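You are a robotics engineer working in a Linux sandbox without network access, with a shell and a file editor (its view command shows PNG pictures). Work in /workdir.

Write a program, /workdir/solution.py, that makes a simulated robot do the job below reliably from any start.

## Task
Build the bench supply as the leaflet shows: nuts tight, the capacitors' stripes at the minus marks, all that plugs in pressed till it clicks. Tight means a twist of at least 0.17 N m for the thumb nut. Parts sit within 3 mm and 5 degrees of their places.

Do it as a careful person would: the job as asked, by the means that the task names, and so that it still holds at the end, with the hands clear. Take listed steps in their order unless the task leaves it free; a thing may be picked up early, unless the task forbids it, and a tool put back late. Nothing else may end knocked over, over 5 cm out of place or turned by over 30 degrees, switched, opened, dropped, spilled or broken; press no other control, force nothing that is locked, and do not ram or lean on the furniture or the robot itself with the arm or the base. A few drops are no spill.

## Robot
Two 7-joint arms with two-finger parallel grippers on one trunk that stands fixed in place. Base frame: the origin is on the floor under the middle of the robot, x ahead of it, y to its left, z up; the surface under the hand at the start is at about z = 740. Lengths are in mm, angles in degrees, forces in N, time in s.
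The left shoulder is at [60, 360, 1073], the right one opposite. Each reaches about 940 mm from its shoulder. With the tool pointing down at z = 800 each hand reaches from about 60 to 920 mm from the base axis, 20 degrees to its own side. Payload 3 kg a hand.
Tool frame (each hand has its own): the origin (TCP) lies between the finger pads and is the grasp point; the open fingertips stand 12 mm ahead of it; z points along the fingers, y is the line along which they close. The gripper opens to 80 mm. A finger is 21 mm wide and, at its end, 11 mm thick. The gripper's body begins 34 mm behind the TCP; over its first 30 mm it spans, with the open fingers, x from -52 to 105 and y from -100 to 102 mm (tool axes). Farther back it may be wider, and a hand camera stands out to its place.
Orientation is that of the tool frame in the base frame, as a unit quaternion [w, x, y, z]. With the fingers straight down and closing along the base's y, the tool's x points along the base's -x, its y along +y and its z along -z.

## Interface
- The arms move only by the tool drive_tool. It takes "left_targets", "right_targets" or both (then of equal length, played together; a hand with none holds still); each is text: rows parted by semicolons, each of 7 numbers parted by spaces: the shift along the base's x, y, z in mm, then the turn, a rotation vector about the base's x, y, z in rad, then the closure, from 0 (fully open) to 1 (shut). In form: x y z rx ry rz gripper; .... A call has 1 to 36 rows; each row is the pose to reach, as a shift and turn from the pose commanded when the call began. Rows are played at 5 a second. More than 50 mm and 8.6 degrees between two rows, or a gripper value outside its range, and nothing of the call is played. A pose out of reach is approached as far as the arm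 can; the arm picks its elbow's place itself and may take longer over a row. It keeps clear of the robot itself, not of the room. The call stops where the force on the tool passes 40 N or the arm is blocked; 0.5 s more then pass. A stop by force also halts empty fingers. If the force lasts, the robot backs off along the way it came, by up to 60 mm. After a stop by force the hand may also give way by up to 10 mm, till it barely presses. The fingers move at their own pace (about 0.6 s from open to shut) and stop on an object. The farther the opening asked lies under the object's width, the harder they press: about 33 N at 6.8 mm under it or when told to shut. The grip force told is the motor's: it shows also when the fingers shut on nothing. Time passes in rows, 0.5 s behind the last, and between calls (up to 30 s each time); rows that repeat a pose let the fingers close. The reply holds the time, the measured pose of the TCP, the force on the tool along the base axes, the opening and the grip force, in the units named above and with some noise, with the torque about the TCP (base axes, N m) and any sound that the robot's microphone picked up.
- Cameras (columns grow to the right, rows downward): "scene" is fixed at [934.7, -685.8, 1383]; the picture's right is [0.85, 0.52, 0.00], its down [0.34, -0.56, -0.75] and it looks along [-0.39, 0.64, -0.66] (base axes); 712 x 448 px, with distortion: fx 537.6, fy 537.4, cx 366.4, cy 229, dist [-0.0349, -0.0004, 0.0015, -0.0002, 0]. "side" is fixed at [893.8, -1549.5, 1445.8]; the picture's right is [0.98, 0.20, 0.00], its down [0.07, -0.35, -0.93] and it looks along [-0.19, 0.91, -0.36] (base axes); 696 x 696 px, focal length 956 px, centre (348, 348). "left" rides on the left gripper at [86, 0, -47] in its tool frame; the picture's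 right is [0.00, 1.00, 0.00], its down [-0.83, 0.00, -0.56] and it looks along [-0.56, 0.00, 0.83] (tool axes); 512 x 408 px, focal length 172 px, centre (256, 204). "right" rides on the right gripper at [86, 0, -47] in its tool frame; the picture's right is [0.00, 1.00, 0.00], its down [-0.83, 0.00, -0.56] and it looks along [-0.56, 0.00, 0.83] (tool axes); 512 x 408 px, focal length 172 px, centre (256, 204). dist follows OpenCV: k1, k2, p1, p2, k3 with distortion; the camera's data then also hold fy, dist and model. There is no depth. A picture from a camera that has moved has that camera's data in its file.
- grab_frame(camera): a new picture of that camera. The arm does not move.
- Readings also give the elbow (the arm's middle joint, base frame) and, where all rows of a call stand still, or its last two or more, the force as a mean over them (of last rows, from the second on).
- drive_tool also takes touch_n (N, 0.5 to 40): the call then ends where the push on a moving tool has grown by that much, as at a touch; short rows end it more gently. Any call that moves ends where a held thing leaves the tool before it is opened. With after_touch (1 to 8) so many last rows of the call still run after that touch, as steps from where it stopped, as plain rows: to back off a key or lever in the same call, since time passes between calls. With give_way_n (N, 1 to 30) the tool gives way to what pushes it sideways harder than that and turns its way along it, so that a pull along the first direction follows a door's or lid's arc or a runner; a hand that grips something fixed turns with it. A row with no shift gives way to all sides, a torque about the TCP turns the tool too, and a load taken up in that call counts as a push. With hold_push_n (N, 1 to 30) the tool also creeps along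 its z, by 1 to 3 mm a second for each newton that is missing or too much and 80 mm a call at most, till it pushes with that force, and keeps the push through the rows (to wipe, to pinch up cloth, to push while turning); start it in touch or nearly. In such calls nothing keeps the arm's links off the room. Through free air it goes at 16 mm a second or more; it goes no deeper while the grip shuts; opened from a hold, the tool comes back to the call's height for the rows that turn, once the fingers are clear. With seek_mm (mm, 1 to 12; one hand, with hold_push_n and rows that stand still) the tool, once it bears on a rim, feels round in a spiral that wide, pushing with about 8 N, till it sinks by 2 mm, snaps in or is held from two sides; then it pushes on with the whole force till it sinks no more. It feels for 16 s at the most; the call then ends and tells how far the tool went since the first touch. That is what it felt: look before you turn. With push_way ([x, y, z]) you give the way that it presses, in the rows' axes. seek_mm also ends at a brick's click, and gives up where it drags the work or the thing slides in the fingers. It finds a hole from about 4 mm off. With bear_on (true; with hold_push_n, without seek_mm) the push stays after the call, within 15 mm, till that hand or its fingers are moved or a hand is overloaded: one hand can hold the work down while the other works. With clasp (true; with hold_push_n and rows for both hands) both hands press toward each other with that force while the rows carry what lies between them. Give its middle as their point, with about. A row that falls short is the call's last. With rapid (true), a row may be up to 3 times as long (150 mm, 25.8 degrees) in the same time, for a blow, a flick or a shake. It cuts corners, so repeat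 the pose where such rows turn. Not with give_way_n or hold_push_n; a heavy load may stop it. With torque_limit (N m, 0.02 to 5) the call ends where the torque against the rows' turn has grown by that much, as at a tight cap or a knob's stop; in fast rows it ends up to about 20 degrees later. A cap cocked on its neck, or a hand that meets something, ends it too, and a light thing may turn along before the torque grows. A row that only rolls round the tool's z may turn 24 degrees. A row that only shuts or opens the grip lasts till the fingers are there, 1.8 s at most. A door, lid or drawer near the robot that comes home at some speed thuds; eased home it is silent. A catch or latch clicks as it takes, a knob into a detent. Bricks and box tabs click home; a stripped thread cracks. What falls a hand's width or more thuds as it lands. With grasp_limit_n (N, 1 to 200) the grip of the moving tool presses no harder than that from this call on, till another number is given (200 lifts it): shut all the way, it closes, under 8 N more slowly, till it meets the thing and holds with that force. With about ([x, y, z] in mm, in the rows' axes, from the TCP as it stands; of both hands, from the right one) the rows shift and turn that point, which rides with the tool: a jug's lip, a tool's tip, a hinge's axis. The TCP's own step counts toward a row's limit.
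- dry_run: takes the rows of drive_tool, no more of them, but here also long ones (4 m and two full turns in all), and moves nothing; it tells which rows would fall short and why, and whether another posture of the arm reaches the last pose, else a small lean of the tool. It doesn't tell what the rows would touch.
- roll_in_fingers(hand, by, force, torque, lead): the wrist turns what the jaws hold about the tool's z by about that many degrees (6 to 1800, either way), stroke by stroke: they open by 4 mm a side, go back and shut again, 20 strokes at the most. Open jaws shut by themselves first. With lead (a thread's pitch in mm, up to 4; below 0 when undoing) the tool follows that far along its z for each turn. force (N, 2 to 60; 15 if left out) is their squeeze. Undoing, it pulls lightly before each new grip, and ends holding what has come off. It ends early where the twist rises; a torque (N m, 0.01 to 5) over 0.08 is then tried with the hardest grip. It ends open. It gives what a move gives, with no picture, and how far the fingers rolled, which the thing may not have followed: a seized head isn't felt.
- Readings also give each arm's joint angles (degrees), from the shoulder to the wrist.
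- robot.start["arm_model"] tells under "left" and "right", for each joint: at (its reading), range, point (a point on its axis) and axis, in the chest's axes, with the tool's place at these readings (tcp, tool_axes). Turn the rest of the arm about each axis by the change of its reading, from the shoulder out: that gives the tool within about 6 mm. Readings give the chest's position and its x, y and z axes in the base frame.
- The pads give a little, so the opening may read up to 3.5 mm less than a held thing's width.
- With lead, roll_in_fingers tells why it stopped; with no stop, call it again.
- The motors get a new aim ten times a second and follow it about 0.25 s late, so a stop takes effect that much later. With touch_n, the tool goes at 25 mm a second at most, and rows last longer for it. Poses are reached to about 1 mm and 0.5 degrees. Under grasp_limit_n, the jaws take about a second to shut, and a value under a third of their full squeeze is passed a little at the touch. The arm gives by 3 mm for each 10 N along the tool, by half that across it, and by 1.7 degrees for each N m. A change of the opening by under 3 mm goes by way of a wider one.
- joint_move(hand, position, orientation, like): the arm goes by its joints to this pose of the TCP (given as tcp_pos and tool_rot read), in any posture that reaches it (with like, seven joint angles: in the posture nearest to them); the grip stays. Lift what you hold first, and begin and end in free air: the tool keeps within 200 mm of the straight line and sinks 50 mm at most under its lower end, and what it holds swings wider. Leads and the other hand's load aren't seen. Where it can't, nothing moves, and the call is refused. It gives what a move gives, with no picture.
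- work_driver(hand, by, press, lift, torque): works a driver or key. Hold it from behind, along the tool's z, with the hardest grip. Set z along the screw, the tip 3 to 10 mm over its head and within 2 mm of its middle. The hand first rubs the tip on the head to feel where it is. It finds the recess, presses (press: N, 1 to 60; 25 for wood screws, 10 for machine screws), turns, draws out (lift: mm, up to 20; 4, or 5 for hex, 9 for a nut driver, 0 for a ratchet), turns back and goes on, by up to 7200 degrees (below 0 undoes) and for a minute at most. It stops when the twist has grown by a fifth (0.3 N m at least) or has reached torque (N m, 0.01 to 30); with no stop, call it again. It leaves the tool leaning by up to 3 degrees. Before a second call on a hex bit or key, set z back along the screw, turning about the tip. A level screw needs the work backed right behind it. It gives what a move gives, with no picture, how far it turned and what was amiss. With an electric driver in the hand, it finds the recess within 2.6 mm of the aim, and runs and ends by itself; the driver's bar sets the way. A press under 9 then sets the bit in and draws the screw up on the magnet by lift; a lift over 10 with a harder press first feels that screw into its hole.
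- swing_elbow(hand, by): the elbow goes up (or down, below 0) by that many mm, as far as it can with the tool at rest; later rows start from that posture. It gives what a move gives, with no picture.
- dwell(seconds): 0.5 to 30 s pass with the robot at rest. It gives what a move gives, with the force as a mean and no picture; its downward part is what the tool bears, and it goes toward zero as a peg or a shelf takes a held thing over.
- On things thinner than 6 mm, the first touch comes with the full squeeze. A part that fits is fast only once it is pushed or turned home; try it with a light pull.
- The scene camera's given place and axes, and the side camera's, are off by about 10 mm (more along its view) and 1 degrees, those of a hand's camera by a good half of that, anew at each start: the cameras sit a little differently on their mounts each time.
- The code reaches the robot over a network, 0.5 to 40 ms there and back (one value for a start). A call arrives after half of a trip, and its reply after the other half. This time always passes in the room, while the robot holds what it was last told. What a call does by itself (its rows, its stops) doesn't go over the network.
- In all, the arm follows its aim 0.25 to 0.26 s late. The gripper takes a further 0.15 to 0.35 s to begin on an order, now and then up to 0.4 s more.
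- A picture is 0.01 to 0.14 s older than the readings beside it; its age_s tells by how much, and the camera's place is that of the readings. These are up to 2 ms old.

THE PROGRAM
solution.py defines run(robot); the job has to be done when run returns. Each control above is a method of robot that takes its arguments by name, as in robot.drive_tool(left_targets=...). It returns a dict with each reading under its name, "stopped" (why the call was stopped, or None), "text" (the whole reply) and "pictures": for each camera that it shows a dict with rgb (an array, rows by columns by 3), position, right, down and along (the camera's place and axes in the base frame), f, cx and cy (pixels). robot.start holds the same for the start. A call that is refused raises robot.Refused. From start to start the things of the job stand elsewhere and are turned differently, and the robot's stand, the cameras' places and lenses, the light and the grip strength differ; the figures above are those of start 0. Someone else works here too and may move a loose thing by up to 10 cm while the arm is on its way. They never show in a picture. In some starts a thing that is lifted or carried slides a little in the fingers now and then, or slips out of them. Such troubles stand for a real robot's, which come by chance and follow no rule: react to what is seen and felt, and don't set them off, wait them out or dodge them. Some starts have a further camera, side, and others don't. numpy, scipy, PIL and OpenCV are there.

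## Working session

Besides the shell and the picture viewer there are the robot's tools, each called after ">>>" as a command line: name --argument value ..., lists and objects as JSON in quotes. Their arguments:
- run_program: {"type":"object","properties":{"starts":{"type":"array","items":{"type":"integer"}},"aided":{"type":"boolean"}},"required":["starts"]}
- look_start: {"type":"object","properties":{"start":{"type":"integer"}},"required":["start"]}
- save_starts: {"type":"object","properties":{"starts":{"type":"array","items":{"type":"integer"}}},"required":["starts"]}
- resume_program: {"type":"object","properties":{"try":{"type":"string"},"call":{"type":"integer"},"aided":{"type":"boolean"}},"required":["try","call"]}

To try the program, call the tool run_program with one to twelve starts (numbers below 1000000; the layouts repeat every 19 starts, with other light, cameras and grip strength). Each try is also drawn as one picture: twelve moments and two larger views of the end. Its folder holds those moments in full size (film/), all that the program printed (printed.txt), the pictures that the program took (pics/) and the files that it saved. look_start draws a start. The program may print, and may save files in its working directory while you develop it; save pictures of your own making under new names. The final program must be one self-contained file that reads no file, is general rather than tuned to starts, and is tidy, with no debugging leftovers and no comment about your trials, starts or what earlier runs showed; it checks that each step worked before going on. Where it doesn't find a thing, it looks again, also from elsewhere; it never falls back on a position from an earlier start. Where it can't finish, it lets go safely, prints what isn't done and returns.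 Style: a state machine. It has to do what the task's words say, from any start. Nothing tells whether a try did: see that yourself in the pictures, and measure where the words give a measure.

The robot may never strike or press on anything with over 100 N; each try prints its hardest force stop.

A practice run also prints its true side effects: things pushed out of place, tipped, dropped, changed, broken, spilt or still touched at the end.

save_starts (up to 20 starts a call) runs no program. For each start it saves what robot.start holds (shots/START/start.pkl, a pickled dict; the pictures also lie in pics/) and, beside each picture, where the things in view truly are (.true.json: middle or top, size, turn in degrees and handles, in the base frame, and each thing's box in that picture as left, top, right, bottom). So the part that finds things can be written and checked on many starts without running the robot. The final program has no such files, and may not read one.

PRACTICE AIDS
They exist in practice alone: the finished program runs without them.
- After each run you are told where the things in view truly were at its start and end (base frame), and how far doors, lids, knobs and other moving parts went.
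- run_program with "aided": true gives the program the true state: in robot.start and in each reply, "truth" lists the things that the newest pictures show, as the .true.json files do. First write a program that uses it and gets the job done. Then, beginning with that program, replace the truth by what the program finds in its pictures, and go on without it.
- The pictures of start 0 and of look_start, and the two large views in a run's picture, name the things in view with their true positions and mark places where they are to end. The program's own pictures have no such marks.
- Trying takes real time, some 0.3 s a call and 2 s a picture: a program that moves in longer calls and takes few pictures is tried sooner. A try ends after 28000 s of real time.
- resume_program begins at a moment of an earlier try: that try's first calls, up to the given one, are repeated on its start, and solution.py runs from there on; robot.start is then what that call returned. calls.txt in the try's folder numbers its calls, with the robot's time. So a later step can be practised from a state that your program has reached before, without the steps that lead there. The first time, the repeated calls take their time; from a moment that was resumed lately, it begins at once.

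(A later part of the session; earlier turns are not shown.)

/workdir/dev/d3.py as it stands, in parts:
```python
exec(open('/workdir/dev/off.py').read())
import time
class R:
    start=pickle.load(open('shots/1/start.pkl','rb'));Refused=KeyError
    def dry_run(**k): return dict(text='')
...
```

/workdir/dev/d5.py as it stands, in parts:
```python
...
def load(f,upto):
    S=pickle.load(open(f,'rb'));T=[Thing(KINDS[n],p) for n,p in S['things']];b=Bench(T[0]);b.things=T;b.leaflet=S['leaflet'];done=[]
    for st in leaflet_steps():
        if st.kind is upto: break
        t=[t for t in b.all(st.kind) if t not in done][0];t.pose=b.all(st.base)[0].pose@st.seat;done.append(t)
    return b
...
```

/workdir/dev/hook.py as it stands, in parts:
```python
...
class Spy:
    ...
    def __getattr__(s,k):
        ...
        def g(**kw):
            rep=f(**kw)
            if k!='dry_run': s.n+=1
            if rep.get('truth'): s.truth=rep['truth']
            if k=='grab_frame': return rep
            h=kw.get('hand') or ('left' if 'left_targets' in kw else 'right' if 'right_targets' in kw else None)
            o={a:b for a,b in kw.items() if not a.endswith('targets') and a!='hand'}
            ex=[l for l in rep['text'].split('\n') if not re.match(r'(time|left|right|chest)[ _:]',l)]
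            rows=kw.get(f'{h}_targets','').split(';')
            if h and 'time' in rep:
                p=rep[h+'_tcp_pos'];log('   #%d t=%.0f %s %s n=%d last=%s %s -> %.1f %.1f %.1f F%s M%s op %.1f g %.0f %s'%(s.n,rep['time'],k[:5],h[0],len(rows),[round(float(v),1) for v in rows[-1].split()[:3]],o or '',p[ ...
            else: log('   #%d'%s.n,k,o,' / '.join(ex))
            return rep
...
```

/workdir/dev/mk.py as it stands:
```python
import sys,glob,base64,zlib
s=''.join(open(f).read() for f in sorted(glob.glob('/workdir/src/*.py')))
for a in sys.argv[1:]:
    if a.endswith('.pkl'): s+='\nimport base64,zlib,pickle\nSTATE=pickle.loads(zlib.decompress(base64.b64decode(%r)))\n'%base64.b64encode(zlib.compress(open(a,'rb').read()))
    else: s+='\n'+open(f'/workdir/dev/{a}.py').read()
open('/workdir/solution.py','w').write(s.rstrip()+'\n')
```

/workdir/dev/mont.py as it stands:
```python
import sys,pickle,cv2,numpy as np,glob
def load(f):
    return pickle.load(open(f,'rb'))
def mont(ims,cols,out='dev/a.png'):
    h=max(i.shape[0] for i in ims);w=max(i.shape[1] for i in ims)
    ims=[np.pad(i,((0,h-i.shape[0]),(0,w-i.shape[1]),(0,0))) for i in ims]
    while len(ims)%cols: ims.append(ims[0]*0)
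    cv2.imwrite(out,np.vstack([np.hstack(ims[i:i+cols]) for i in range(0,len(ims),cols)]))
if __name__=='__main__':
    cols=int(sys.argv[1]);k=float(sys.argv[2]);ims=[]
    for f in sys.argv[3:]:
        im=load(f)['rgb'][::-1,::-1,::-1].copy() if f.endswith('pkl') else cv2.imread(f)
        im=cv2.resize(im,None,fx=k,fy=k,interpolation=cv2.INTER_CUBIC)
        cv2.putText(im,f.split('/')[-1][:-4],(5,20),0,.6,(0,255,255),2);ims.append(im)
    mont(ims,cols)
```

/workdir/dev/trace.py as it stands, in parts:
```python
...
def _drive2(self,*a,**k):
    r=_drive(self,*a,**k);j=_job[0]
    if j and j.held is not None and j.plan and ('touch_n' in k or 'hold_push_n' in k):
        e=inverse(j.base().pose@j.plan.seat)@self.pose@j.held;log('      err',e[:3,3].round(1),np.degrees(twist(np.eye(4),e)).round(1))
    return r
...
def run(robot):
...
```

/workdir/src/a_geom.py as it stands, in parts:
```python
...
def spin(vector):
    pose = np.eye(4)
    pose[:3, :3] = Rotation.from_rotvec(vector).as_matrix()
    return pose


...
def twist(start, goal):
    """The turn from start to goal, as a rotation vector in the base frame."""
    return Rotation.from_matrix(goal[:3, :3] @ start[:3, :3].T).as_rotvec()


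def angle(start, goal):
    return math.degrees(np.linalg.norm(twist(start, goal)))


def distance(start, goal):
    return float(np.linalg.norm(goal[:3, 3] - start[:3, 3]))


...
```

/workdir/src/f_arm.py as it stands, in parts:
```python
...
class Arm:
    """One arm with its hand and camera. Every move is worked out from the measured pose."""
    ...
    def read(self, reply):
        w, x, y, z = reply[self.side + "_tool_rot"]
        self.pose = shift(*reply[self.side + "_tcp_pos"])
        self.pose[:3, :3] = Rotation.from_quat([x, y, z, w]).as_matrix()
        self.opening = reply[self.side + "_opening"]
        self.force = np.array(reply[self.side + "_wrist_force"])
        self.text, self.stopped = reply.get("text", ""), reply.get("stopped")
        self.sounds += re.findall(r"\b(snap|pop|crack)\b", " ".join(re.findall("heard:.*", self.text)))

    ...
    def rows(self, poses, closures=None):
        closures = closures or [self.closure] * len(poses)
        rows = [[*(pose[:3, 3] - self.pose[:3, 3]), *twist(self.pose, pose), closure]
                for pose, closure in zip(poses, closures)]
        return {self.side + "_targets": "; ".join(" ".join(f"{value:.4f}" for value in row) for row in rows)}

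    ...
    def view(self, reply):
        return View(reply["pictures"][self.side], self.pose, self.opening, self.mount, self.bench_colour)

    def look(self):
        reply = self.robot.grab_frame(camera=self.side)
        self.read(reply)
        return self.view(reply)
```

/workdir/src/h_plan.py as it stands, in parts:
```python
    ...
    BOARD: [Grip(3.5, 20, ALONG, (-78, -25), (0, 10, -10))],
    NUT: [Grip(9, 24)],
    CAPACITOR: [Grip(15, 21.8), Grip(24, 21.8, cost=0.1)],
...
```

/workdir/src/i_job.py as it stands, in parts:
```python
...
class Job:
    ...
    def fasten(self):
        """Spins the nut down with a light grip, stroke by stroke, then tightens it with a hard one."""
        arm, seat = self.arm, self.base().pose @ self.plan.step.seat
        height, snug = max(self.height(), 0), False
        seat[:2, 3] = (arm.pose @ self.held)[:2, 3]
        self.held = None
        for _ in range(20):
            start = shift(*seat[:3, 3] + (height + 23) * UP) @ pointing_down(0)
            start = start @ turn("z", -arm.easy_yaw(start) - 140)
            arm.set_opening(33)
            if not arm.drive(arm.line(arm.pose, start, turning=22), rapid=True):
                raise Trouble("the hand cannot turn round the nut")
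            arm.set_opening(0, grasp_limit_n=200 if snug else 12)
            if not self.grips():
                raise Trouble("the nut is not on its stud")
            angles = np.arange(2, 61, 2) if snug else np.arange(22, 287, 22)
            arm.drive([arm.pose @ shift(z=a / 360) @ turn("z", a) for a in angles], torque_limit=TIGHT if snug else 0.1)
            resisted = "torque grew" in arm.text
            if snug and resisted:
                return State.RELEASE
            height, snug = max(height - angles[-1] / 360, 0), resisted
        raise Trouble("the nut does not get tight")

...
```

```bash
cd /workdir && python3 - <<'E'
def sub(f,a,b):
    s=open(f).read();assert s.count(a)==1,(f,a,s.count(a));open(f,'w').write(s.replace(a,b))
sub('src/f_arm.py','''        reply = self.robot.grab_frame(camera=self.side)
        self.read(reply)
        return self.view(reply)
''','''        return self.view(self.robot.grab_frame(camera=self.side))
''')
E
cat > dev/mock.py <<'E'
# smoke test: kinematic fake robot, vision stubbed after a real survey replay
import os,sys
exec(open('/workdir/dev/off.py').read())
os.makedirs('/tmp/mock',exist_ok=True)
S=pickle.load(open(sys.argv[1],'rb'));st0=pickle.load(open('shots/1/start.pkl','rb'));os.chdir('/tmp/mock');open('log.txt','w')
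_f=fit
def fit(kind,pose,views,*a,**k): _f(kind,pose,views,*a,**k);return pose,.9
_j=judge
def judge(kind,pose,views,others): _j(kind,pose,views,others);return pose,.9
class R:
    class Refused(Exception): pass
    start=st0
    def __init__(s): s.a={h:Arm(s,h,[]) for h in('left','right')};s.p={h:s.a[h].home for h in s.a};s.o={h:80 for h in s.a};s.t=0;s.n=0;s.start=dict(st0,**s.rep())
    def rep(s,text='',stopped=None):
        d=dict(text=text,stopped=stopped,time=s.t)
        for h,p in s.p.items():
            q=Rotation.from_matrix(p[:3,:3]).as_quat();d.update({h+'_tcp_pos':p[:3,3].tolist(),h+'_tool_rot':[q[3],*q[:3]],h+'_opening':s.o[h],h+'_wrist_force':[0,0,0],h+'_moment':[0,0,0],h+'_grasp_force':0})
        return d
    def dry_run(s,**k): return dict(text='every row is in reach')
    def grab_frame(s,camera): return dict(pictures=st0['pictures'],text='')
    def drive_tool(s,**k):
        h='left' if 'left_targets' in k else 'right';rows=np.array([[float(v) for v in r.split()] for r in k[h+'_targets'].split(';')]);assert len(rows)<=36
        P=[s.p[h]]
        for r in rows: q=spin(r[3:6])@s.p[h];q[:3,3]=s.p[h][:3,3]+r[:3];P.append(q)
        for a,b in zip(P,P[1:]):
            roll=abs(twist(a,b)@a[:3,2])>.999*np.linalg.norm(twist(a,b))
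            assert distance(a,b)<50*(3 if k.get('rapid') else 1) and angle(a,b)<(25.8 if k.get('rapid') else 24 if roll else 8.6),(distance(a,b),angle(a,b),k)
        s.p[h]=P[-1];s.t+=len(rows)*.2+.5;j=_job[0];c=rows[-1][6];s.o[h]=80*(1-c) if c<1 else j.plan.grip.width-1;text=''
        if 'hold_push_n' in k: text='heard: snap'
        if 'torque_limit' in k:
            s.n+=1
            if s.n%10 in(9,0): return s.rep('the torque grew by the amount asked','t')
        return s.rep(text)
exec(open('/workdir/dev/trace.py').read())
STATE=dict(things=[(e[0],e[1],None) for e in S['things']],leaflet=S['leaflet'],cleared=[],mounts=S['mounts'],colours=S['colours'],todo=19,arm='left',rested=False)
r=R();run(r);print('time',r.t,open('log.txt').read()[-200:])
E
OMP_NUM_THREADS=1 python3 dev/mock.py dev/b_014_start8.pkl; grep -c . /tmp/mock/log.txt; grep "^plan\|TROUBLE" /tmp/mock/log.txt | cut -c1-150
```

```text
time 777.0999999999985 310.0 F[0, 0, 0] M[0, 0, 0] op 32.2 g 0 
END 0 ['snap', 'snap', 'snap', 'snap', 'snap', 'snap', 'snap', 'snap', 'snap', 'snap', 'snap', 'snap', 'snap', 'snap', 'snap', 'snap', 'snap', 'snap', 'snap']

864
plan spacer STACK left score 0.97 ease 1.00/1.00 tip 3 w 14 skew 0.0 lean 0 yaw -50->-35 open 26/26 cpu 1 [464.6 177.6 0.0 | yaw -49.9 tilt 0.0]
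plan spacer STACK left score 0.98 ease 1.00/1.00 tip 3 w 14 skew 0.0 lean 0 yaw -50->-50 open 26/26 cpu 1 [529.9 125.0 0.0 | yaw -49.9 tilt 0.0]
plan transformer STACK left score 0.03 ease 1.00/0.14 tip 19.5 w 58.4 skew 0.0 lean 0 yaw -50->-50 open 70/70 cpu 1 [367.2 101.5 0.0 | yaw -49.9 tilt 
plan board STACK left score 0.96 ease 1.00/1.00 tip 3.5 w 20 skew 0.0 lean 0 yaw 45->40 open 32/32 cpu 0 [575.9 187.4 12.0 | yaw -45.0 tilt 0.0]
plan clamp disc STACK left score 0.99 ease 1.00/1.00 tip 5 w 17.4 skew 0.0 lean 0 yaw 30->10 open 29/29 cpu 0 [409.9 26.5 0.0 | yaw -49.9 tilt 0.0]
plan thumb nut REST left score 0.99 ease 1.00/1.00 tip 9 w 24 skew 0.0 lean 0 yaw -10->0 open 36/36 cpu 46 [461.3 96.4 0.0 | yaw -49.9 tilt 0.0]
plan thumb nut SCREW left score 0.31 ease 1.00/0.64 tip 9 w 24 skew 0.0 lean -45 yaw -60->-95 open 36/36 cpu 37 [426.1 140.4 0.0 | yaw -49.9 tilt 0.0]
plan thumb nut SCREW left score 0.98 ease 1.00/1.00 tip 9 w 24 skew 0.0 lean 0 yaw -20->-50 open 36/36 cpu 1 [409.9 26.5 0.0 | yaw -40.0 tilt 0.0]
plan thumb nut SCREW left score 0.97 ease 1.00/1.00 tip 9 w 24 skew 0.0 lean 0 yaw -50->-50 open 36/36 cpu 0 [389.9 169.1 0.0 | yaw -49.9 tilt 0.0]
plan capacitor PLUG right score 0.96 ease 1.00/1.00 tip 15 w 21.8 skew 0.0 lean 0 yaw -34->-40 open 34/34 cpu 1 [732.5 -286.0 11.0 | yaw -43.6 tilt 0.
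plan capacitor PLUG right score 0.71 ease 1.00/0.95 tip 24 w 21.8 skew 0.0 lean 17 yaw -24->-30 open 34/34 cpu 6 [770.6 -324.3 11.0 | yaw -43.6 tilt 0
plan relay PLUG right score 0.98 ease 1.00/1.00 tip 5 w 25.6 skew 0.0 lean 0 yaw -45->-50 open 38/38 cpu 0 [750.6 -191.3 32.0 | yaw -44.7 tilt 0.0]
plan rectifier PLUG right score 0.97 ease 1.00/1.00 tip 3 w 21.4 skew 0.0 lean 0 yaw -44->-50 open 33/33 cpu 0 [694.7 -248.1 11.0 | yaw -43.6 tilt 0.0
plan fuse carrier PLUG right score 0.91 ease 1.00/1.00 tip 2.5 w 16.4 skew 0.0 lean 10 yaw -45->-50 open 28/28 cpu 2 [786.7 -227.6 32.0 | yaw -44.7 ti
plan heat sink PLUG right score 0.97 ease 1.00/1.00 tip 24 w 49.8 skew 0.0 lean 0 yaw -45->-50 open 62/62 cpu 0 [823.7 -264.8 32.0 | yaw -44.7 tilt 0.
plan fan REST right score -0.18 ease 0.35/1.00 tip 27 w 12 skew -24 lean -45 yaw 217->105 open 41/24 cpu 2 [930.7 -196.7 0.0 | yaw -28.9 tilt 0.0]
plan fan PLUG right score 0.95 ease 1.00/1.00 tip 24 w 41 skew 0.0 lean 0 yaw 15->130 open 53/53 cpu 0 [367.2 101.5 0.0 | yaw -165.0 tilt 0.0]
plan panel PLUG right score 0.95 ease 1.00/1.00 tip 34 w 19 skew 0.0 lean 0 yaw 41->-50 open 31/31 cpu 0 [723.6 18.6 0.0 | yaw 41.1 tilt 0.0]
plan meter PLUG right score 0.75 ease 0.86/1.00 tip 18.5 w 42.7 skew 0.0 lean 10 yaw 43->40 open 55/55 cpu 0 [804.0 -87.9 0.0 | yaw -47.5 tilt 0.0]
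plan red knob PLUG right score 0.74 ease 1.00/1.00 tip 3 w 20.2 skew 0.0 lean -31 yaw 200->55 open 32/32 cpu 2 [826.1 -40.1 0.0 | yaw -49.9 tilt 0.0]
plan blue knob PLUG right score 0.81 ease 1.00/1.00 tip 3 w 20.2 skew 0.0 lean -24 yaw 200->205 open 32/32 cpu 1 [860.2 -107.0 0.0 | yaw -49.9 tilt 0.
```

```bash
cd /workdir && grep -n "clamp disc" -A22 /tmp/mock/log.txt | sed -n '1,70p' | cut -c1-170 | tail -42
```

```text
156:fit check_hold clamp disc [0. 0. 0.] [0. 0. 0.] 0.90
157-fit check_base chassis [0. 0. 0.] [0. 0. 0.] 0.90
158:>> insert clamp disc
159-   #77 t=111 drive l n=5 last=[-0.0, -0.0, -17.0] {'touch_n': 4} -> 563.4 40.0 94.0 F[0, 0, 0] M[0, 0, 0] op 16.4 g 0 
160-      err [-0.  0. 37.] [-0.  0. -0.]
161-   #78 t=113 drive l n=5 last=[-0.0, -0.0, -4.0] {'touch_n': 4} -> 563.4 40.0 90.0 F[0, 0, 0] M[0, 0, 0] op 16.4 g 0 
162-      err [-0.  0. 33.] [-0.  0. -0.]
163-   #79 t=114 drive l n=2 last=[-0.0, -0.0, -2.5] {'touch_n': 4} -> 563.4 40.0 87.5 F[0, 0, 0] M[0, 0, 0] op 16.4 g 0 
164-      err [-0.   0.  30.5] [-0.  0. -0.]
165-   #80 t=118 drive l n=20 last=[-0.0, -0.0, -34.5] {'touch_n': 4} -> 563.4 40.0 53.0 F[0, 0, 0] M[0, 0, 0] op 16.4 g 0 
166-      err [-0.  0. -4.] [-0.  0. -0.]
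167-   #81 t=119 drive l n=2 last=[0.0, 0.0, 0.0] {'hold_push_n': 9, 'push_way': [0, 0, -1]} -> 563.4 40.0 53.0 F[0, 0, 0] M[0, 0, 0] op 16.4 g 0 heard: snap
168-      err [-0.  0. -4.] [-0.  0. -0.]
169:>> release clamp disc
170-   #82 t=120 drive l n=2 last=[0.0, 0.0, 0.0]  -> 563.4 40.0 53.0 F[0, 0, 0] M[0, 0, 0] op 29.4 g 0 
171-   #83 t=122 drive l n=5 last=[0.0, 0.0, 10.0]  -> 563.4 40.0 63.0 F[0, 0, 0] M[0, 0, 0] op 29.4 g 0 
172-   #84 t=123 drive l n=3 last=[0.0, 0.0, 30.0]  -> 563.4 40.0 93.0 F[0, 0, 0] M[0, 0, 0] op 29.4 g 0 
173:>> check clamp disc
174-   look w015_left
175:judge check clamp disc [0. 0. 0.] 0.0 0.90
176->> choose thumb nut
177-   #85 dry_run {} every row is in reach
178-   #85 dry_run {} every row is in reach
179-plan thumb nut REST left score 0.99 ease 1.00/1.00 tip 9 w 24 skew 0.0 lean 0 yaw -10->0 open 36/36 cpu 46 [461.3 96.4 0.0 | yaw -49.9 tilt 0.0]
180->> pick thumb nut
181-   #86 t=125 drive l n=9 last=[-102.1, 56.5, -27.0]  -> 461.3 96.4 66.0 F[0, 0, 0] M[0, 0, 0] op 36.0 g 0 
182-   look w016_left
183-judge pick thumb nut [0. 0. 0.] 0.0 0.90
184-   #88 t=127 drive l n=8 last=[-0.0, 0.0, -41.0] {'touch_n': 5} -> 461.3 96.4 25.0 F[0, 0, 0] M[0, 0, 0] op 36.0 g 0 
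185-   #89 t=128 drive l n=3 last=[-0.0, 0.0, -4.0] {'touch_n': 5} -> 461.3 96.4 21.0 F[0, 0, 0] M[0, 0, 0] op 36.0 g 0 
186-   #90 t=129 drive l n=2 last=[0.0, 0.0, 0.0] {'grasp_limit_n': 200} -> 461.3 96.4 21.0 F[0, 0, 0] M[0, 0, 0] op 23.0 g 0 
187-   #91 t=130 drive l n=4 last=[0.0, 0.0, 8.0]  -> 461.3 96.4 29.0 F[0, 0, 0] M[0, 0, 0] op 23.0 g 0 
188->> carry thumb nut
189-   #92 t=133 drive l n=9 last=[-51.4, -70.0, 17.0]  -> 409.9 26.5 46.0 F[0, 0, 0] M[0, 0, 0] op 23.0 g 0 
190-   look w017_left
191-fit check_hold thumb nut [0. 0. 0.] [0. 0. 0.] 0.90
192-fit check_hold thumb nut [0. 0. 0.] [0. 0. 0.] 0.90
193->> insert thumb nut
194-   #94 t=134 drive l n=5 last=[0.0, 0.0, -17.0] {'touch_n': 4} -> 409.9 26.5 29.0 F[0, 0, 0] M[0, 0, 0] op 23.0 g 0 
195-      err [ 0. -0.  8.] [-0.  0. -0.]
196-   #95 t=136 drive l n=5 last=[0.0, 0.0, -4.0] {'touch_n': 4} -> 409.9 26.5 25.0 F[0, 0, 0] M[0, 0, 0] op 23.0 g 0 
197-      err [ 0. -0.  4.] [-0.  0. -0.]
```

```bash
cd /workdir && sed -i 's/NUT: \[Grip(9, 24)\]/NUT: [Grip(9.5, 24)]/' src/h_plan.py && OMP_NUM_THREADS=1 python3 dev/mock.py dev/b_014_start0.pkl | head -1; grep "^plan\|TROUBLE" /tmp/mock/log.txt | cut -c1-120 | sed -n '6,9p'; python3 dev/mk.py hook trace
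```

```text
time 727.1999999999986 310.0 F[0, 0, 0] M[0, 0, 0] op 32.2 g 0 
plan thumb nut SCREW left score 0.99 ease 1.00/1.00 tip 9.5 w 24 skew 0.0 lean 0 yaw 21->51 open 36/36 cpu 1 [492.5 85.7
plan thumb nut SCREW left score 0.98 ease 1.00/1.00 tip 9.5 w 24 skew 0.0 lean 0 yaw -29->-39 open 36/36 cpu 0 [432.3 13
plan thumb nut SCREW left score 0.97 ease 1.00/1.00 tip 9.5 w 24 skew 0.0 lean 0 yaw -39->-39 open 36/36 cpu 0 [405.9 18
plan capacitor PLUG right score 0.93 ease 1.00/1.00 tip 15 w 21.8 skew 0.0 lean 0 yaw 150->41 open 34/34 cpu 3 [732.4 -2
```

>>> run_program --starts '[1,4,0,8]'

```text
start 1: the program ran to its end; ended at 1037 s after 596 calls; force stops 0; side effects: none; picture: runs/016_start1/film.png
truly, at the start (base frame, mm): supply chassis middle [598.0, -62.0, 774.0], turned -41.0 degrees; ring transformer middle [364.0, 108.0, 755.0], turned -37.0 degrees; clamp disc middle [427.0, 25.0, 746.0], turned -43.0 degrees; board spacer middle [538.0, 110.0, 747.0], turned -71.0 degrees; board spacer middle [482.0, 188.0, 747.0], turned -8.0 degrees; regulator board middle [576.0, 187.0, 757.0], turned -45.0 degrees; cooling fan middle [901.0, -216.0, 760.0], turned -39.0 degrees; thumb nut middle [408.0, 182.0, 748.0], turned -34.0 degrees; thumb nut middle [443.0, 91.0, 748.0], turned -37.0 degrees; thumb nut middle [488.0, 68.0, 748.0], turned -52.0 degrees; smoothing capacitor middle [732.0, -286.0, 765.0], turned -45.0 degrees; smoothing capacitor middle [770.0, -325.0, 765.0], turned -45.0 degrees; square rectifier middle [694.0, -248.0, 755.0], turned -45.0 degrees; cube relay middle [750.0, -192.0, 780.0], turned -45.0 degrees; fuse carrier middle [786.0, -228.0, 765.0], turned -45.0 degrees; heat sink middle [824.0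, -265.0, 791.0], turned -45.0 degrees
truly, at the end (base frame, mm): supply chassis middle [598.0, -62.0, 774.0], turned -42.0 degrees; ring transformer middle [557.0, 33.0, 765.0], turned -33.0 degrees; clamp disc middle [556.0, 34.0, 786.0], turned -63.0 degrees; board spacer middle [483.0, -16.0, 756.0], turned -91.0 degrees; board spacer middle [601.0, -124.0, 756.0], turned -59.0 degrees; regulator board middle [542.0, -70.0, 768.0], turned -42.0 degrees; cooling fan middle [901.0, -216.0, 760.0], turned -39.0 degrees; thumb nut middle [602.0, -123.0, 773.0], turned -53.0 degrees; thumb nut middle [482.0, -17.0, 773.0], turned -36.0 degrees; thumb nut middle [557.0, 33.0, 800.0], turned 68.0 degrees; smoothing capacitor middle [732.0, -286.0, 765.0], turned -45.0 degrees; smoothing capacitor middle [770.0, -325.0, 765.0], turned -45.0 degrees; square rectifier middle [694.0, -248.0, 755.0], turned -45.0 degrees; cube relay middle [750.0, -192.0, 780.0], turned -45.0 degrees; fuse carrier middle [786.0, -228.0, 765.0], turned -45.0 degrees; heat sink middle [824.0, -265.0, 791.0], turned -45.0 degrees
insert: the spacer did not go in
insert: the spacer did not go in
carry: the arm was stopped on its way
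pick: something is in the way to the transformer
carry: the arm was stopped on its way
carry: the arm was stopped on its way
choose: there is no way to take the thumb nut
pick: the thumb nut is no longer where it was
fasten: the nut is not on its stud
search: the thumb nut is not to be found
choose: there is no way to take the thumb nut
choose: there is no way to take the thumb nut
choose: there is no way to take the thumb nut
not done: step 4, the thumb nut that is screwed down a stud
not done: step 5, the capacitor that is pressed in till it clicks
not done: step 5, the capacitor that is pressed in till it clicks
not done: step 6, the relay that is pressed in till it clicks
not done: step 6, the rectifier that is pressed in till it clicks
not done: step 7, the fuse carrier that is pressed in till it clicks
not done: step 7, the heat sink that is pressed in till it clicks
not done: step 7, the fan that is pressed in till it clicks
not done: step 8, the panel that is pressed in till it clicks
not done: step 9, the meter that is pressed in till it clicks
not done: step 10, the red knob that is pressed in till it clicks
not done: step 10, the blue knob that is pressed in till it clicks

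start 4: the program ran to its end; ended at 1031 s after 620 calls; force stops 0; side effects: none; picture: runs/016_start4/film.png
truly, at the start (base frame, mm): supply chassis middle [606.0, -76.0, 774.0], turned -55.0 degrees; ring transformer middle [369.0, 85.0, 755.0], turned -48.0 degrees; clamp disc middle [415.0, 2.0, 746.0], turned -34.0 degrees; board spacer middle [471.0, 193.0, 747.0], turned -27.0 degrees; board spacer middle [518.0, 141.0, 747.0], turned -20.0 degrees; regulator board middle [576.0, 187.0, 757.0], turned -45.0 degrees; cooling fan middle [816.0, -121.0, 760.0], turned -41.0 degrees; thumb nut middle [458.0, 48.0, 748.0], turned -37.0 degrees; thumb nut middle [442.0, 125.0, 748.0], turned -71.0 degrees; thumb nut middle [491.0, 86.0, 748.0], turned -45.0 degrees; smoothing capacitor middle [732.0, -286.0, 765.0], turned -45.0 degrees; smoothing capacitor middle [770.0, -325.0, 765.0], turned -45.0 degrees; square rectifier middle [694.0, -248.0, 755.0], turned -45.0 degrees; cube relay middle [750.0, -192.0, 780.0], turned -45.0 degrees; fuse carrier middle [786.0, -228.0, 765.0], turned -45.0 degrees; heat sink middle [824.0, -265.0, 791.0], turned -45.0 degrees
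truly, at the end (base frame, mm): supply chassis middle [605.0, -76.0, 774.0], turned -55.0 degrees; ring transformer middle [586.0, 28.0, 765.0], turned -63.0 degrees; clamp disc middle [587.0, 28.0, 786.0], turned -33.0 degrees; board spacer middle [594.0, -136.0, 756.0], turned -97.0 degrees; board spacer middle [503.0, -4.0, 756.0], turned -22.0 degrees; regulator board middle [548.0, -69.0, 768.0], turned -55.0 degrees; cooling fan middle [816.0, -121.0, 760.0], turned -41.0 degrees; thumb nut middle [502.0, -4.0, 773.0], turned -36.0 degrees; thumb nut middle [586.0, 28.0, 800.0], turned -116.0 degrees; thumb nut middle [594.0, -135.0, 773.0], turned -113.0 degrees; smoothing capacitor middle [556.0, -81.0, 788.0], turned -55.0 degrees; smoothing capacitor middle [539.0, -57.0, 788.0], turned -55.0 degrees; square rectifier middle [522.0, -33.0, 777.0], turned -56.0 degrees; cube relay middle [572.0, -106.0, 781.0], turned -55.0 degrees; fuse carrier middle [653.0, -21.0, 766.0], turned -170.0 degrees; heat sink middle [824.0, -265.0, 791.0], turned -45.0 degrees
insert: the board did not go in
insert: the board did not go in
insert: the board did not go in
pick: the clamp disc is no longer where it was
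insert: the thumb nut did not go in
carry: the arm was stopped on its way
search: the fuse carrier is not to be found
search: the fuse carrier is not to be found
search: the fuse carrier is not to be found
choose: there is no way to take the fuse carrier
choose: there is no way to take the fuse carrier
choose: there is no way to take the fuse carrier
not done: step 7, the fuse carrier that is pressed in till it clicks
not done: step 7, the heat sink that is pressed in till it clicks
not done: step 7, the fan that is pressed in till it clicks
not done: step 8, the panel that is pressed in till it clicks
not done: step 9, the meter that is pressed in till it clicks
not done: step 10, the red knob that is pressed in till it clicks
not done: step 10, the blue knob that is pressed in till it clicks

start 0: the program ran to its end; ended at 868 s after 521 calls; force stops 0; side effects: none; picture: runs/016_start0/film.png
truly, at the start (base frame, mm): supply chassis middle [610.0, -46.0, 774.0], turned -40.0 degrees; ring transformer middle [381.0, 87.0, 755.0], turned -45.0 degrees; clamp disc middle [424.0, 28.0, 746.0], turned -45.0 degrees; board spacer middle [454.0, 171.0, 747.0], turned -76.0 degrees; board spacer middle [534.0, 127.0, 747.0], turned -34.0 degrees; regulator board middle [576.0, 187.0, 757.0], turned -45.0 degrees; cooling fan middle [872.0, -286.0, 760.0], turned -34.0 degrees; thumb nut middle [405.0, 182.0, 748.0], turned -55.0 degrees; thumb nut middle [431.0, 132.0, 748.0], turned -25.0 degrees; thumb nut middle [492.0, 86.0, 748.0], turned -31.0 degrees; smoothing capacitor middle [732.0, -286.0, 765.0], turned -45.0 degrees; smoothing capacitor middle [770.0, -325.0, 765.0], turned -45.0 degrees; square rectifier middle [694.0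, -248.0, 755.0], turned -45.0 degrees; cube relay middle [750.0, -192.0, 780.0], turned -45.0 degrees; fuse carrier middle [786.0, -228.0, 765.0], turned -45.0 degrees; heat sink middle [824.0, -265.0, 791.0], turned -45.0 degrees
truly, at the end (base frame, mm): supply chassis middle [610.0, -47.0, 774.0], turned -39.0 degrees; ring transformer middle [565.0, 47.0, 765.0], turned -15.0 degrees; clamp disc middle [564.0, 46.0, 786.0], turned -64.0 degrees; board spacer middle [616.0, -108.0, 756.0], turned -133.0 degrees; board spacer middle [492.0, -6.0, 756.0], turned -48.0 degrees; regulator board middle [554.0, -58.0, 768.0], turned -39.0 degrees; cooling fan middle [672.0, -39.0, 769.0], turned -40.0 degrees; thumb nut middle [564.0, 47.0, 800.0], turned -96.0 degrees; thumb nut middle [616.0, -108.0, 773.0], turned -105.0 degrees; thumb nut middle [492.0, -6.0, 773.0], turned -21.0 degrees; smoothing capacitor middle [565.0, -66.0, 787.0], turned -39.0 degrees; smoothing capacitor middle [542.0, -48.0, 788.0], turned -39.0 degrees; square rectifier middle [519.0, -29.0, 777.0], turned -39.0 degrees; cube relay middle [588.0, -85.0, 781.0], turned -39.0 degrees; fuse carrier middle [606.0, 14.0, 776.0], turned -50.0 degrees; heat sink middle [636.0, -10.0, 776.0], turned -39.0 degrees
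insert: the spacer did not go in
insert: the spacer did not go in
insert: the board did not go in
insert: the meter did not go in
carry: the chassis is no longer where it was
carry: the chassis is no longer where it was
carry: the chassis is no longer where it was
carry: the chassis is no longer where it was
carry: the chassis is no longer where it was
carry: the chassis is no longer where it was
not done: step 9, the meter that is pressed in till it clicks
not done: step 10, the red knob that is pressed in till it clicks
not done: step 10, the blue knob that is pressed in till it clicks

start 8: the program ran to its end; ended at 938 s after 546 calls; force stops 0; side effects: none; picture: runs/016_start8/film.png
truly, at the start (base frame, mm): supply chassis middle [591.0, -61.0, 774.0], turned -50.0 degrees; ring transformer middle [368.0, 101.0, 755.0], turned -47.0 degrees; clamp disc middle [410.0, 26.0, 746.0], turned -49.0 degrees; board spacer middle [531.0, 125.0, 747.0], turned -72.0 degrees; board spacer middle [465.0, 178.0, 747.0], turned -22.0 degrees; regulator board middle [576.0, 187.0, 757.0], turned -45.0 degrees; cooling fan middle [931.0, -197.0, 760.0], turned -27.0 degrees; thumb nut middle [390.0, 169.0, 748.0], turned -36.0 degrees; thumb nut middle [426.0, 141.0, 748.0], turned -47.0 degrees; thumb nut middle [462.0, 97.0, 748.0], turned -53.0 degrees; smoothing capacitor middle [732.0, -286.0, 765.0], turned -45.0 degrees; smoothing capacitor middle [770.0, -325.0, 765.0], turned -45.0 degrees; square rectifier middle [694.0, -248.0, 755.0], turned -45.0 degrees; cube relay middle [750.0, -192.0, 780.0], turned -45.0 degrees; fuse carrier middle [786.0, -228.0, 765.0], turned -45.0 degrees; heat sink middle [824.0, -265.0, 791.0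], turned -45.0 degrees
truly, at the end (base frame, mm): supply chassis middle [589.0, -61.0, 774.0], turned -51.0 degrees; ring transformer middle [564.0, 40.0, 765.0], turned -64.0 degrees; clamp disc middle [563.0, 40.0, 786.0], turned -69.0 degrees; board spacer middle [483.0, 4.0, 756.0], turned -78.0 degrees; board spacer middle [582.0, -122.0, 756.0], turned -77.0 degrees; regulator board middle [532.0, -60.0, 768.0], turned -51.0 degrees; cooling fan middle [651.0, -67.0, 769.0], turned -50.0 degrees; thumb nut middle [564.0, 41.0, 800.0], turned -76.0 degrees; thumb nut middle [582.0, -122.0, 773.0], turned -108.0 degrees; thumb nut middle [482.0, 3.0, 773.0], turned -46.0 degrees; smoothing capacitor middle [540.0, -71.0, 788.0], turned -51.0 degrees; smoothing capacitor middle [523.0, -48.0, 788.0], turned -51.0 degrees; square rectifier middle [504.0, -24.0, 777.0], turned -51.0 degrees; cube relay middle [560.0, -94.0, 781.0], turned -51.0 degrees; fuse carrier middle [598.0, 0.0, 776.0], turned -61.0 degrees; heat sink middle [622.0, -31.0, 776.0], turned -51.0 degrees
insert: the spacer did not go in
insert: the spacer did not go in
```

```bash
cd /workdir && cat > dev/lg.sh <<'E'
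#!/bin/bash
# compact log view
sed -e 's/stopped in row \([0-9]*\) ([a-z]* hand): the force on the tool changed by as much as was asked; the commanded pose now lies on the row.s line, as far along as the tool got/TOUCH@\1/' -e 's/(the readings are from after the stop)//' -e 's/; the commanded pose is now the measured one//' -e "s/'//g" -e 's/stops so far[^/]*//' -e 's/, push_way: \[0, 0, -1\]//' -e 's/ M\[[^]]*\]//' -e 's/drive //' -e 's/last=//' -e 's/^ *//' "$@" | grep -v '^look' | awk '/^err/{printf " %s",$0;next}{printf "\n%s",$0}' | tr -s ' '
E
dev/lg.sh runs/016_start1/log.txt | cut -c1-250 | sed -n '22,120p'
```

```text
#36 t=58 l n=7 [65.1, -141.6, 1.2] -> 561.0 -14.4 143.5 F[-0.2, -0.6, -0.4] op 80.0 g 0 
#38 t=61 l n=9 [14.3, 46.1, -0.5] -> 575.4 31.6 143.3 F[0.2, 0.6, 0.2] op 80.0 g 0 
stock [(chassis, [598.3 -61.8 0.0 | yaw -41.4 tilt 0.0]), (board, [576.5 187.2 12.0 | yaw -44.9 tilt 0.0]), (panel, [732.9 29.4 0.0 | yaw 40.1 tilt 0.0]), (transformer, [364.1 107.5 0.0 | yaw -41.4 tilt 0.0]), (clamp disc, [427.1 24.6 0.0 | yaw -41.4
>> choose spacer
#39 dry_run {} every row is in reach
plan spacer STACK left score 0.99 ease 1.00/1.00 tip 3 w 14 skew 0.0 lean 0 yaw -101->-116 open 26/26 cpu 1 [538.2 110.1 0.0 | yaw -41.4 tilt 0.0]
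>> pick spacer
#40 t=93 l n=7 [-37.2, 78.5, -83.3] -> 537.9 110.1 59.7 F[-0.7, 0.2, 0.5] op 26.4 g 0 
judge pick spacer [-0. -0.2 0. ] 0.0 0.88
#42 t=95 l n=8 [0.1, -0.1, -40.7] {touch_n: 5} -> 538.6 109.6 18.5 F[0.2, 1.0, -0.2] op 26.4 g 0 
#43 t=96 l n=2 [-0.6, 0.4, -3.5] {touch_n: 5} -> 537.5 109.5 15.8 F[0.0, -0.3, -0.3] op 26.4 g 0 
#44 t=97 l n=2 [0.0, 0.0, 0.0] {grasp_limit_n: 200} -> 537.5 109.5 15.8 F[-0.4, 0.7, 0.7] op 12.5 g 43 
#45 t=99 l n=4 [0.0, 0.0, 8.0] -> 538.2 109.9 23.1 F[0.3, 0.0, -0.5] op 12.5 g 43 
>> carry spacer
#46 t=102 l n=13 [-56.3, -127.2, 59.7] -> 481.6 -17.7 83.4 F[-1.1, 0.0, -0.6] op 12.5 g 43 
fit check_hold spacer [0.8 0.1 0. ] [0. 0. 0.] 0.68
fit check_hold spacer [-2.7 0.2 1.6] [-0. -0.3 0. ] 1.00
fit check_base chassis [ 0.2 -0.5 0. ] [ 0. 0. -0.1] 0.87
>> insert spacer
#48 t=104 l n=5 [1.1, 2.6, -16.0] {touch_n: 4} -> 482.4 -14.3 66.8 F[-0.4, 0.2, -0.7] op 12.5 g 43 err [-0.9 0.1 40.4] [-0.3 -0. 0.2]
#49 t=105 l n=3 [0.3, -0.8, -3.4] {touch_n: 4} -> 482.6 -15.1 64.1 F[0.7, -0.1, -0.3] op 12.5 g 43 err [-0. -0. 37.7] [ 0.2 -0.3 -0.4]
#50 t=106 l n=3 [0.1, -0.0, -3.2] {touch_n: 4} -> 482.7 -15.2 60.7 F[0.2, -0.2, 1.3] op 12.5 g 43 err [-0. 0.1 34.2] [0.3 0.2 0.2]
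#51 t=107 l n=22 [0.0, 0.1, -38.3] {touch_n: 4} -> 482.7 -14.9 57.7 F[0.3, 0.4, 0.4] op 12.2 g 44 TOUCH@4 err [-0.3 0.2 31.2] [0.3 0.2 0.2]
#52 t=108 l n=2 [0.0, 0.0, 0.0] {hold_push_n: 9} -> 482.0 -16.5 52.9 F[-1.0, -2.2, 1.2] op 12.1 g 43 err [ 0.7 -1.3 26.5] [0.2 0.2 0.2]
!! TROUBLE insert Trouble(the spacer did not go in)
>> recover spacer
#53 t=110 l n=6 [0.0, 0.0, 11.5] -> 482.7 -15.2 64.0 F[-0.3, 0.5, -0.3] op 12.1 g 43 
>> carry spacer
#54 t=111 l n=3 [0.0, 0.1, 20.4] -> 482.3 -15.5 85.0 F[0.3, 0.1, 0.3] op 12.1 g 43 
fit check_hold spacer [0.1 0.2 0. ] [ 0. -0. -0.] 0.84
fit check_hold spacer [-0.9 0.2 0.5] [-0. -2.7 -0.1] 0.95
fit check_base chassis [ 0.2 -0.1 0. ] [0. 0. 0.] 0.84
>> insert spacer
#56 t=113 l n=5 [0.3, 0.2, -17.6] {touch_n: 4} -> 483.3 -14.7 67.6 F[1.0, -0.7, 0.3] op 12.1 g 43 err [-0.1 1. 41.2] [ 0.3 -0.1 -0.4]
#57 t=114 l n=5 [-0.7, -0.6, -4.2] {touch_n: 4} -> 482.5 -15.7 63.0 F[0.7, -0.9, -1.0] op 12.1 g 43 err [ 0.2 -0.4 36.6] [-0.2 0.2 0.2]
#58 t=115 l n=2 [0.1, 0.4, -2.1] {touch_n: 4} -> 482.6 -14.9 60.7 F[-0.4, -0.2, -0.3] op 12.1 g 43 err [-0.3 0.1 34.3] [-0.5 -0.3 0.2]
#59 t=116 l n=22 [0.0, -0.4, -38.3] {touch_n: 4} -> 482.9 -14.8 57.6 F[-0.4, -0.3, -0.7] op 12.1 g 43 TOUCH@4 err [-0.2 0.4 31.2] [-0.4 -0.2 0.2]
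#60 t=117 l n=2 [0.0, 0.0, 0.0] {hold_push_n: 9} -> 482.6 -16.2 55.8 F[-2.4, -0.4, 7.9] op 12.1 g 43 err [ 0.9 -0.7 29.4] [-0.5 -0.4 0. ]
!! TROUBLE insert Trouble(the spacer did not go in)
>> recover spacer
#61 t=119 l n=6 [0.0, 0.0, 8.6] -> 483.0 -14.8 61.1 F[0.4, 0.8, 0.1] op 12.1 g 42 
>> carry spacer
#62 t=120 l n=3 [-0.4, -0.5, 23.3] -> 482.1 -15.7 84.3 F[0.7, 0.3, -0.1] op 12.1 g 43 
fit check_hold spacer [ 0.5 -0.1 0. ] [ 0. -0. 0.] 0.84
fit check_hold spacer [-0.9 -0.1 0.2] [-0. -3.1 0. ] 0.89
fit check_base chassis [0.1 0.2 0. ] [ 0. 0. -0.1] 0.84
>> insert spacer
#64 t=122 l n=5 [1.1, 1.1, -16.9] {touch_n: 4} -> 483.6 -14.0 67.6 F[-0.1, 0.3, 0.5] op 12.1 g 43 err [-0.3 0.8 41.2] [ 0.3 0.1 -0.1]
#65 t=124 l n=5 [-0.4, -0.6, -4.2] {touch_n: 4} -> 482.8 -15.1 63.4 F[0.1, 0.6, 0.8] op 12.1 g 43 err [ 0.2 -0.6 37. ] [-0. -0.1 0.3]
#66 t=124 l n=2 [0.4, 0.5, -2.5] {touch_n: 4} -> 483.7 -14.9 60.9 F[0.1, -0.5, 0.5] op 12.1 g 43 err [ 0.5 0.3 34.5] [-0. -0.1 0.3]
#67 t=126 l n=22 [-0.5, 0.3, -38.5] {touch_n: 4} -> 483.9 -13.9 57.5 F[-0.2, 0.8, 0.9] op 12.1 g 43 TOUCH@5 err [-0.2 1. 31.1] [-0. -0.1 -0.3]
#68 t=127 l n=2 [0.0, 0.0, 0.0] {hold_push_n: 9} -> 484.0 -14.1 57.4 F[-0.6, 2.6, 10.2] op 12.1 g 43 err [ 0. 0.9 31. ] [-0.1 -0.2 -0.3]
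#69 t=131 l n=2 [0.0, 0.0, 0.0] {hold_push_n: 10, seek_mm: 4} -> 482.2 -16.6 24.6 F[0.7, 0.2, 0.3] op 11.9 g 43 the left tool went since the first touch: [-1.7, -2.3, -32.7] / stopped in row 2 (left hand): it sank and bears again, or is held from two
>> release spacer
#70 t=132 l n=2 [0.0, 0.0, 0.0] -> 482.1 -16.6 24.6 F[0.6, 0.6, 0.8] op 26.0 g 0 
#71 t=134 l n=5 [0.0, 0.0, 10.0] -> 482.3 -16.0 35.1 F[0.0, 0.2, -0.2] op 26.0 g 0 
#72 t=135 l n=3 [0.0, 0.0, 30.0] -> 481.8 -16.2 65.0 F[-0.1, -0.8, 0.5] op 26.0 g 0 
>> check spacer
judge check spacer [-0.8 0.9 0. ] 0.0 0.50
>> choose spacer
#73 dry_run {} every row is in reach
plan spacer STACK left score 0.97 ease 1.00/1.00 tip 3 w 14 skew 0.0 lean 0 yaw -151->-207 open 26/26 cpu 1 [482.1 187.8 0.0 | yaw -41.4 tilt 0.0]
>> pick spacer
#74 t=139 l n=11 [0.3, 204.0, -5.0] -> 482.6 187.3 59.8 F[-0.2, 0.1, 0.3] op 26.0 g 0 
judge pick spacer [-0. -0.2 0. ] 0.0 0.89
#76 t=141 l n=8 [-0.6, 0.4, -40.8] {touch_n: 5} -> 482.7 187.8 19.5 F[-0.2, 0.7, 0.0] op 26.0 g 0 
#77 t=142 l n=3 [-0.7, -0.1, -4.5] {touch_n: 5} -> 481.5 187.9 14.2 F[0.6, -0.2, 0.3] op 26.0 g 0 
#78 t=143 l n=2 [0.0, 0.0, 0.0] {grasp_limit_n: 200} -> 481.5 187.8 14.2 F[-0.7, -0.6, -0.4] op 12.5 g 43 
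#79 t=145 l n=4 [0.0, 0.0, 8.0] -> 481.1 187.6 22.4 F[-0.7, 0.8, 0.4] op 12.5 g 43 
>> carry spacer
#80 t=147 l n=19 [120.7, -310.5, 58.8] -> 484.5 180.7 108.4 F[0.7, -0.8, -0.4] op 0.0 g 33 stopped in row 7 (left hand): the held thing left the tool
!! TROUBLE carry Trouble(the arm was stopped on its way)
>> recover spacer
#81 t=148 l n=2 [0.0, 0.0, 0.0] -> 484.1 181.0 108.7 F[1.0, 1.2, 0.2] op 26.1 g 0 
#82 t=150 l n=7 [0.0, 0.0, 40.0] -> 483.8 181.6 148.2 F[0.5, -0.7, 0.9] op 26.1 g 0 
>> search spacer
#83 t=156 l n=29 [-80.1, -116.9, 54.8] -> 404.4 64.6 203.8 F[-1.5, -0.5, -0.4] op 80.2 g 0 
#85 t=158 l n=6 [-26.0, 9.2, -80.8] -> 378.5 73.6 122.4 F[-0.1, -0.3, 0.9] op 80.2 g 0 
#87 t=160 l n=7 [128.5, -20.5, 61.3] -> 506.3 54.1 184.6 F[-0.3, 0.4, 0.1] op 80.2 g 0 
#89 t=162 l n=7 [105.6, -93.7, -41.6] -> 611.9 -40.5 142.2 F[0.8, 0.2, -0.5] op 80.2 g 0 
#91 t=164 l n=7 [44.2, 133.7, 4.2] -> 656.0 93.1 146.2 F[-0.2, 0.0, 0.3] op 80.2 g 0 
#93 t=166 l n=7 [-113.4, 75.6, -23.2] -> 542.2 169.0 122.7 F[-0.3, 0.1, 0.7] op 80.2 g 0 
#95 t=168 l n=11 [-45.5, -43.8, 20.3] -> 497.3 124.6 142.9 F[0.3, -0.5, -1.0] op 80.2 g 0 
#97 t=170 l n=7 [63.6, -140.4, 0.1] -> 560.5 -15.0 143.2 F[0.3, -0.3, -0.3] op 80.2 g 0 
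#99 t=173 l n=8 [15.0, 46.0, -0.2] -> 576.4 30.5 144.0 F[0.4, -0.1, 0.1] op 80.2 g 0 
stock [(chassis, [598.4 -62.4 0.0 | yaw -41.5 tilt 0.0]), (board, [576.5 187.2 12.0 | yaw -44.9 tilt 0.0]), (panel, [732.9 29.4 0.0 | yaw 40.1 tilt 0.0]), (transformer, [364.1 107.5 0.0 | yaw -41.4 tilt 0.0]), (clamp disc, [427.1 24.6 0.0 | yaw -41.4
>> choose spacer
#100 dry_run {} every row is in reach
plan spacer STACK left score 0.97 ease 1.00/1.00 tip 3 w 14 skew 0.0 lean 0 yaw -122->-177 open 26/26 cpu 0 [484.6 187.2 0.0 | yaw -41.5 tilt 0.0]
>> pick spacer
#101 t=179 l n=9 [-91.8, 156.7, -84.0] -> 484.1 187.7 59.5 F[0.2, 0.7, 0.2] op 25.9 g 0 
judge pick spacer [ 0. -0.3 0. ] 0.0 0.80
#103 t=182 l n=8 [0.4, -0.8, -40.5] {touch_n: 5} -> 484.5 186.9 19.2 F[-0.1, 0.5, 0.8] op 25.9 g 0 
#104 t=183 l n=3 [-0.0, 0.0, -4.2] {touch_n: 5} -> 484.5 187.0 15.2 F[0.5, 0.0, 0.2] op 25.9 g 0 
#105 t=184 l n=2 [0.0, 0.0, 0.0] {grasp_limit_n: 200} -> 484.5 187.1 15.2 F[0.3, -0.3, -0.8] op 12.2 g 43 
#106 t=185 l n=4 [0.0, 0.0, 8.0] -> 484.5 186.7 22.8 F[-0.3, 1.0, -1.1] op 12.2 g 43 
>> carry spacer
#107 t=190 l n=18 [117.7, -309.8, 59.4] -> 601.9 -122.9 82.3 F[-0.9, 0.7, 0.2] op 12.2 g 43 
fit check_hold spacer [-1.2 -0.1 0. ] [-0. 0. -0.] 0.89
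```

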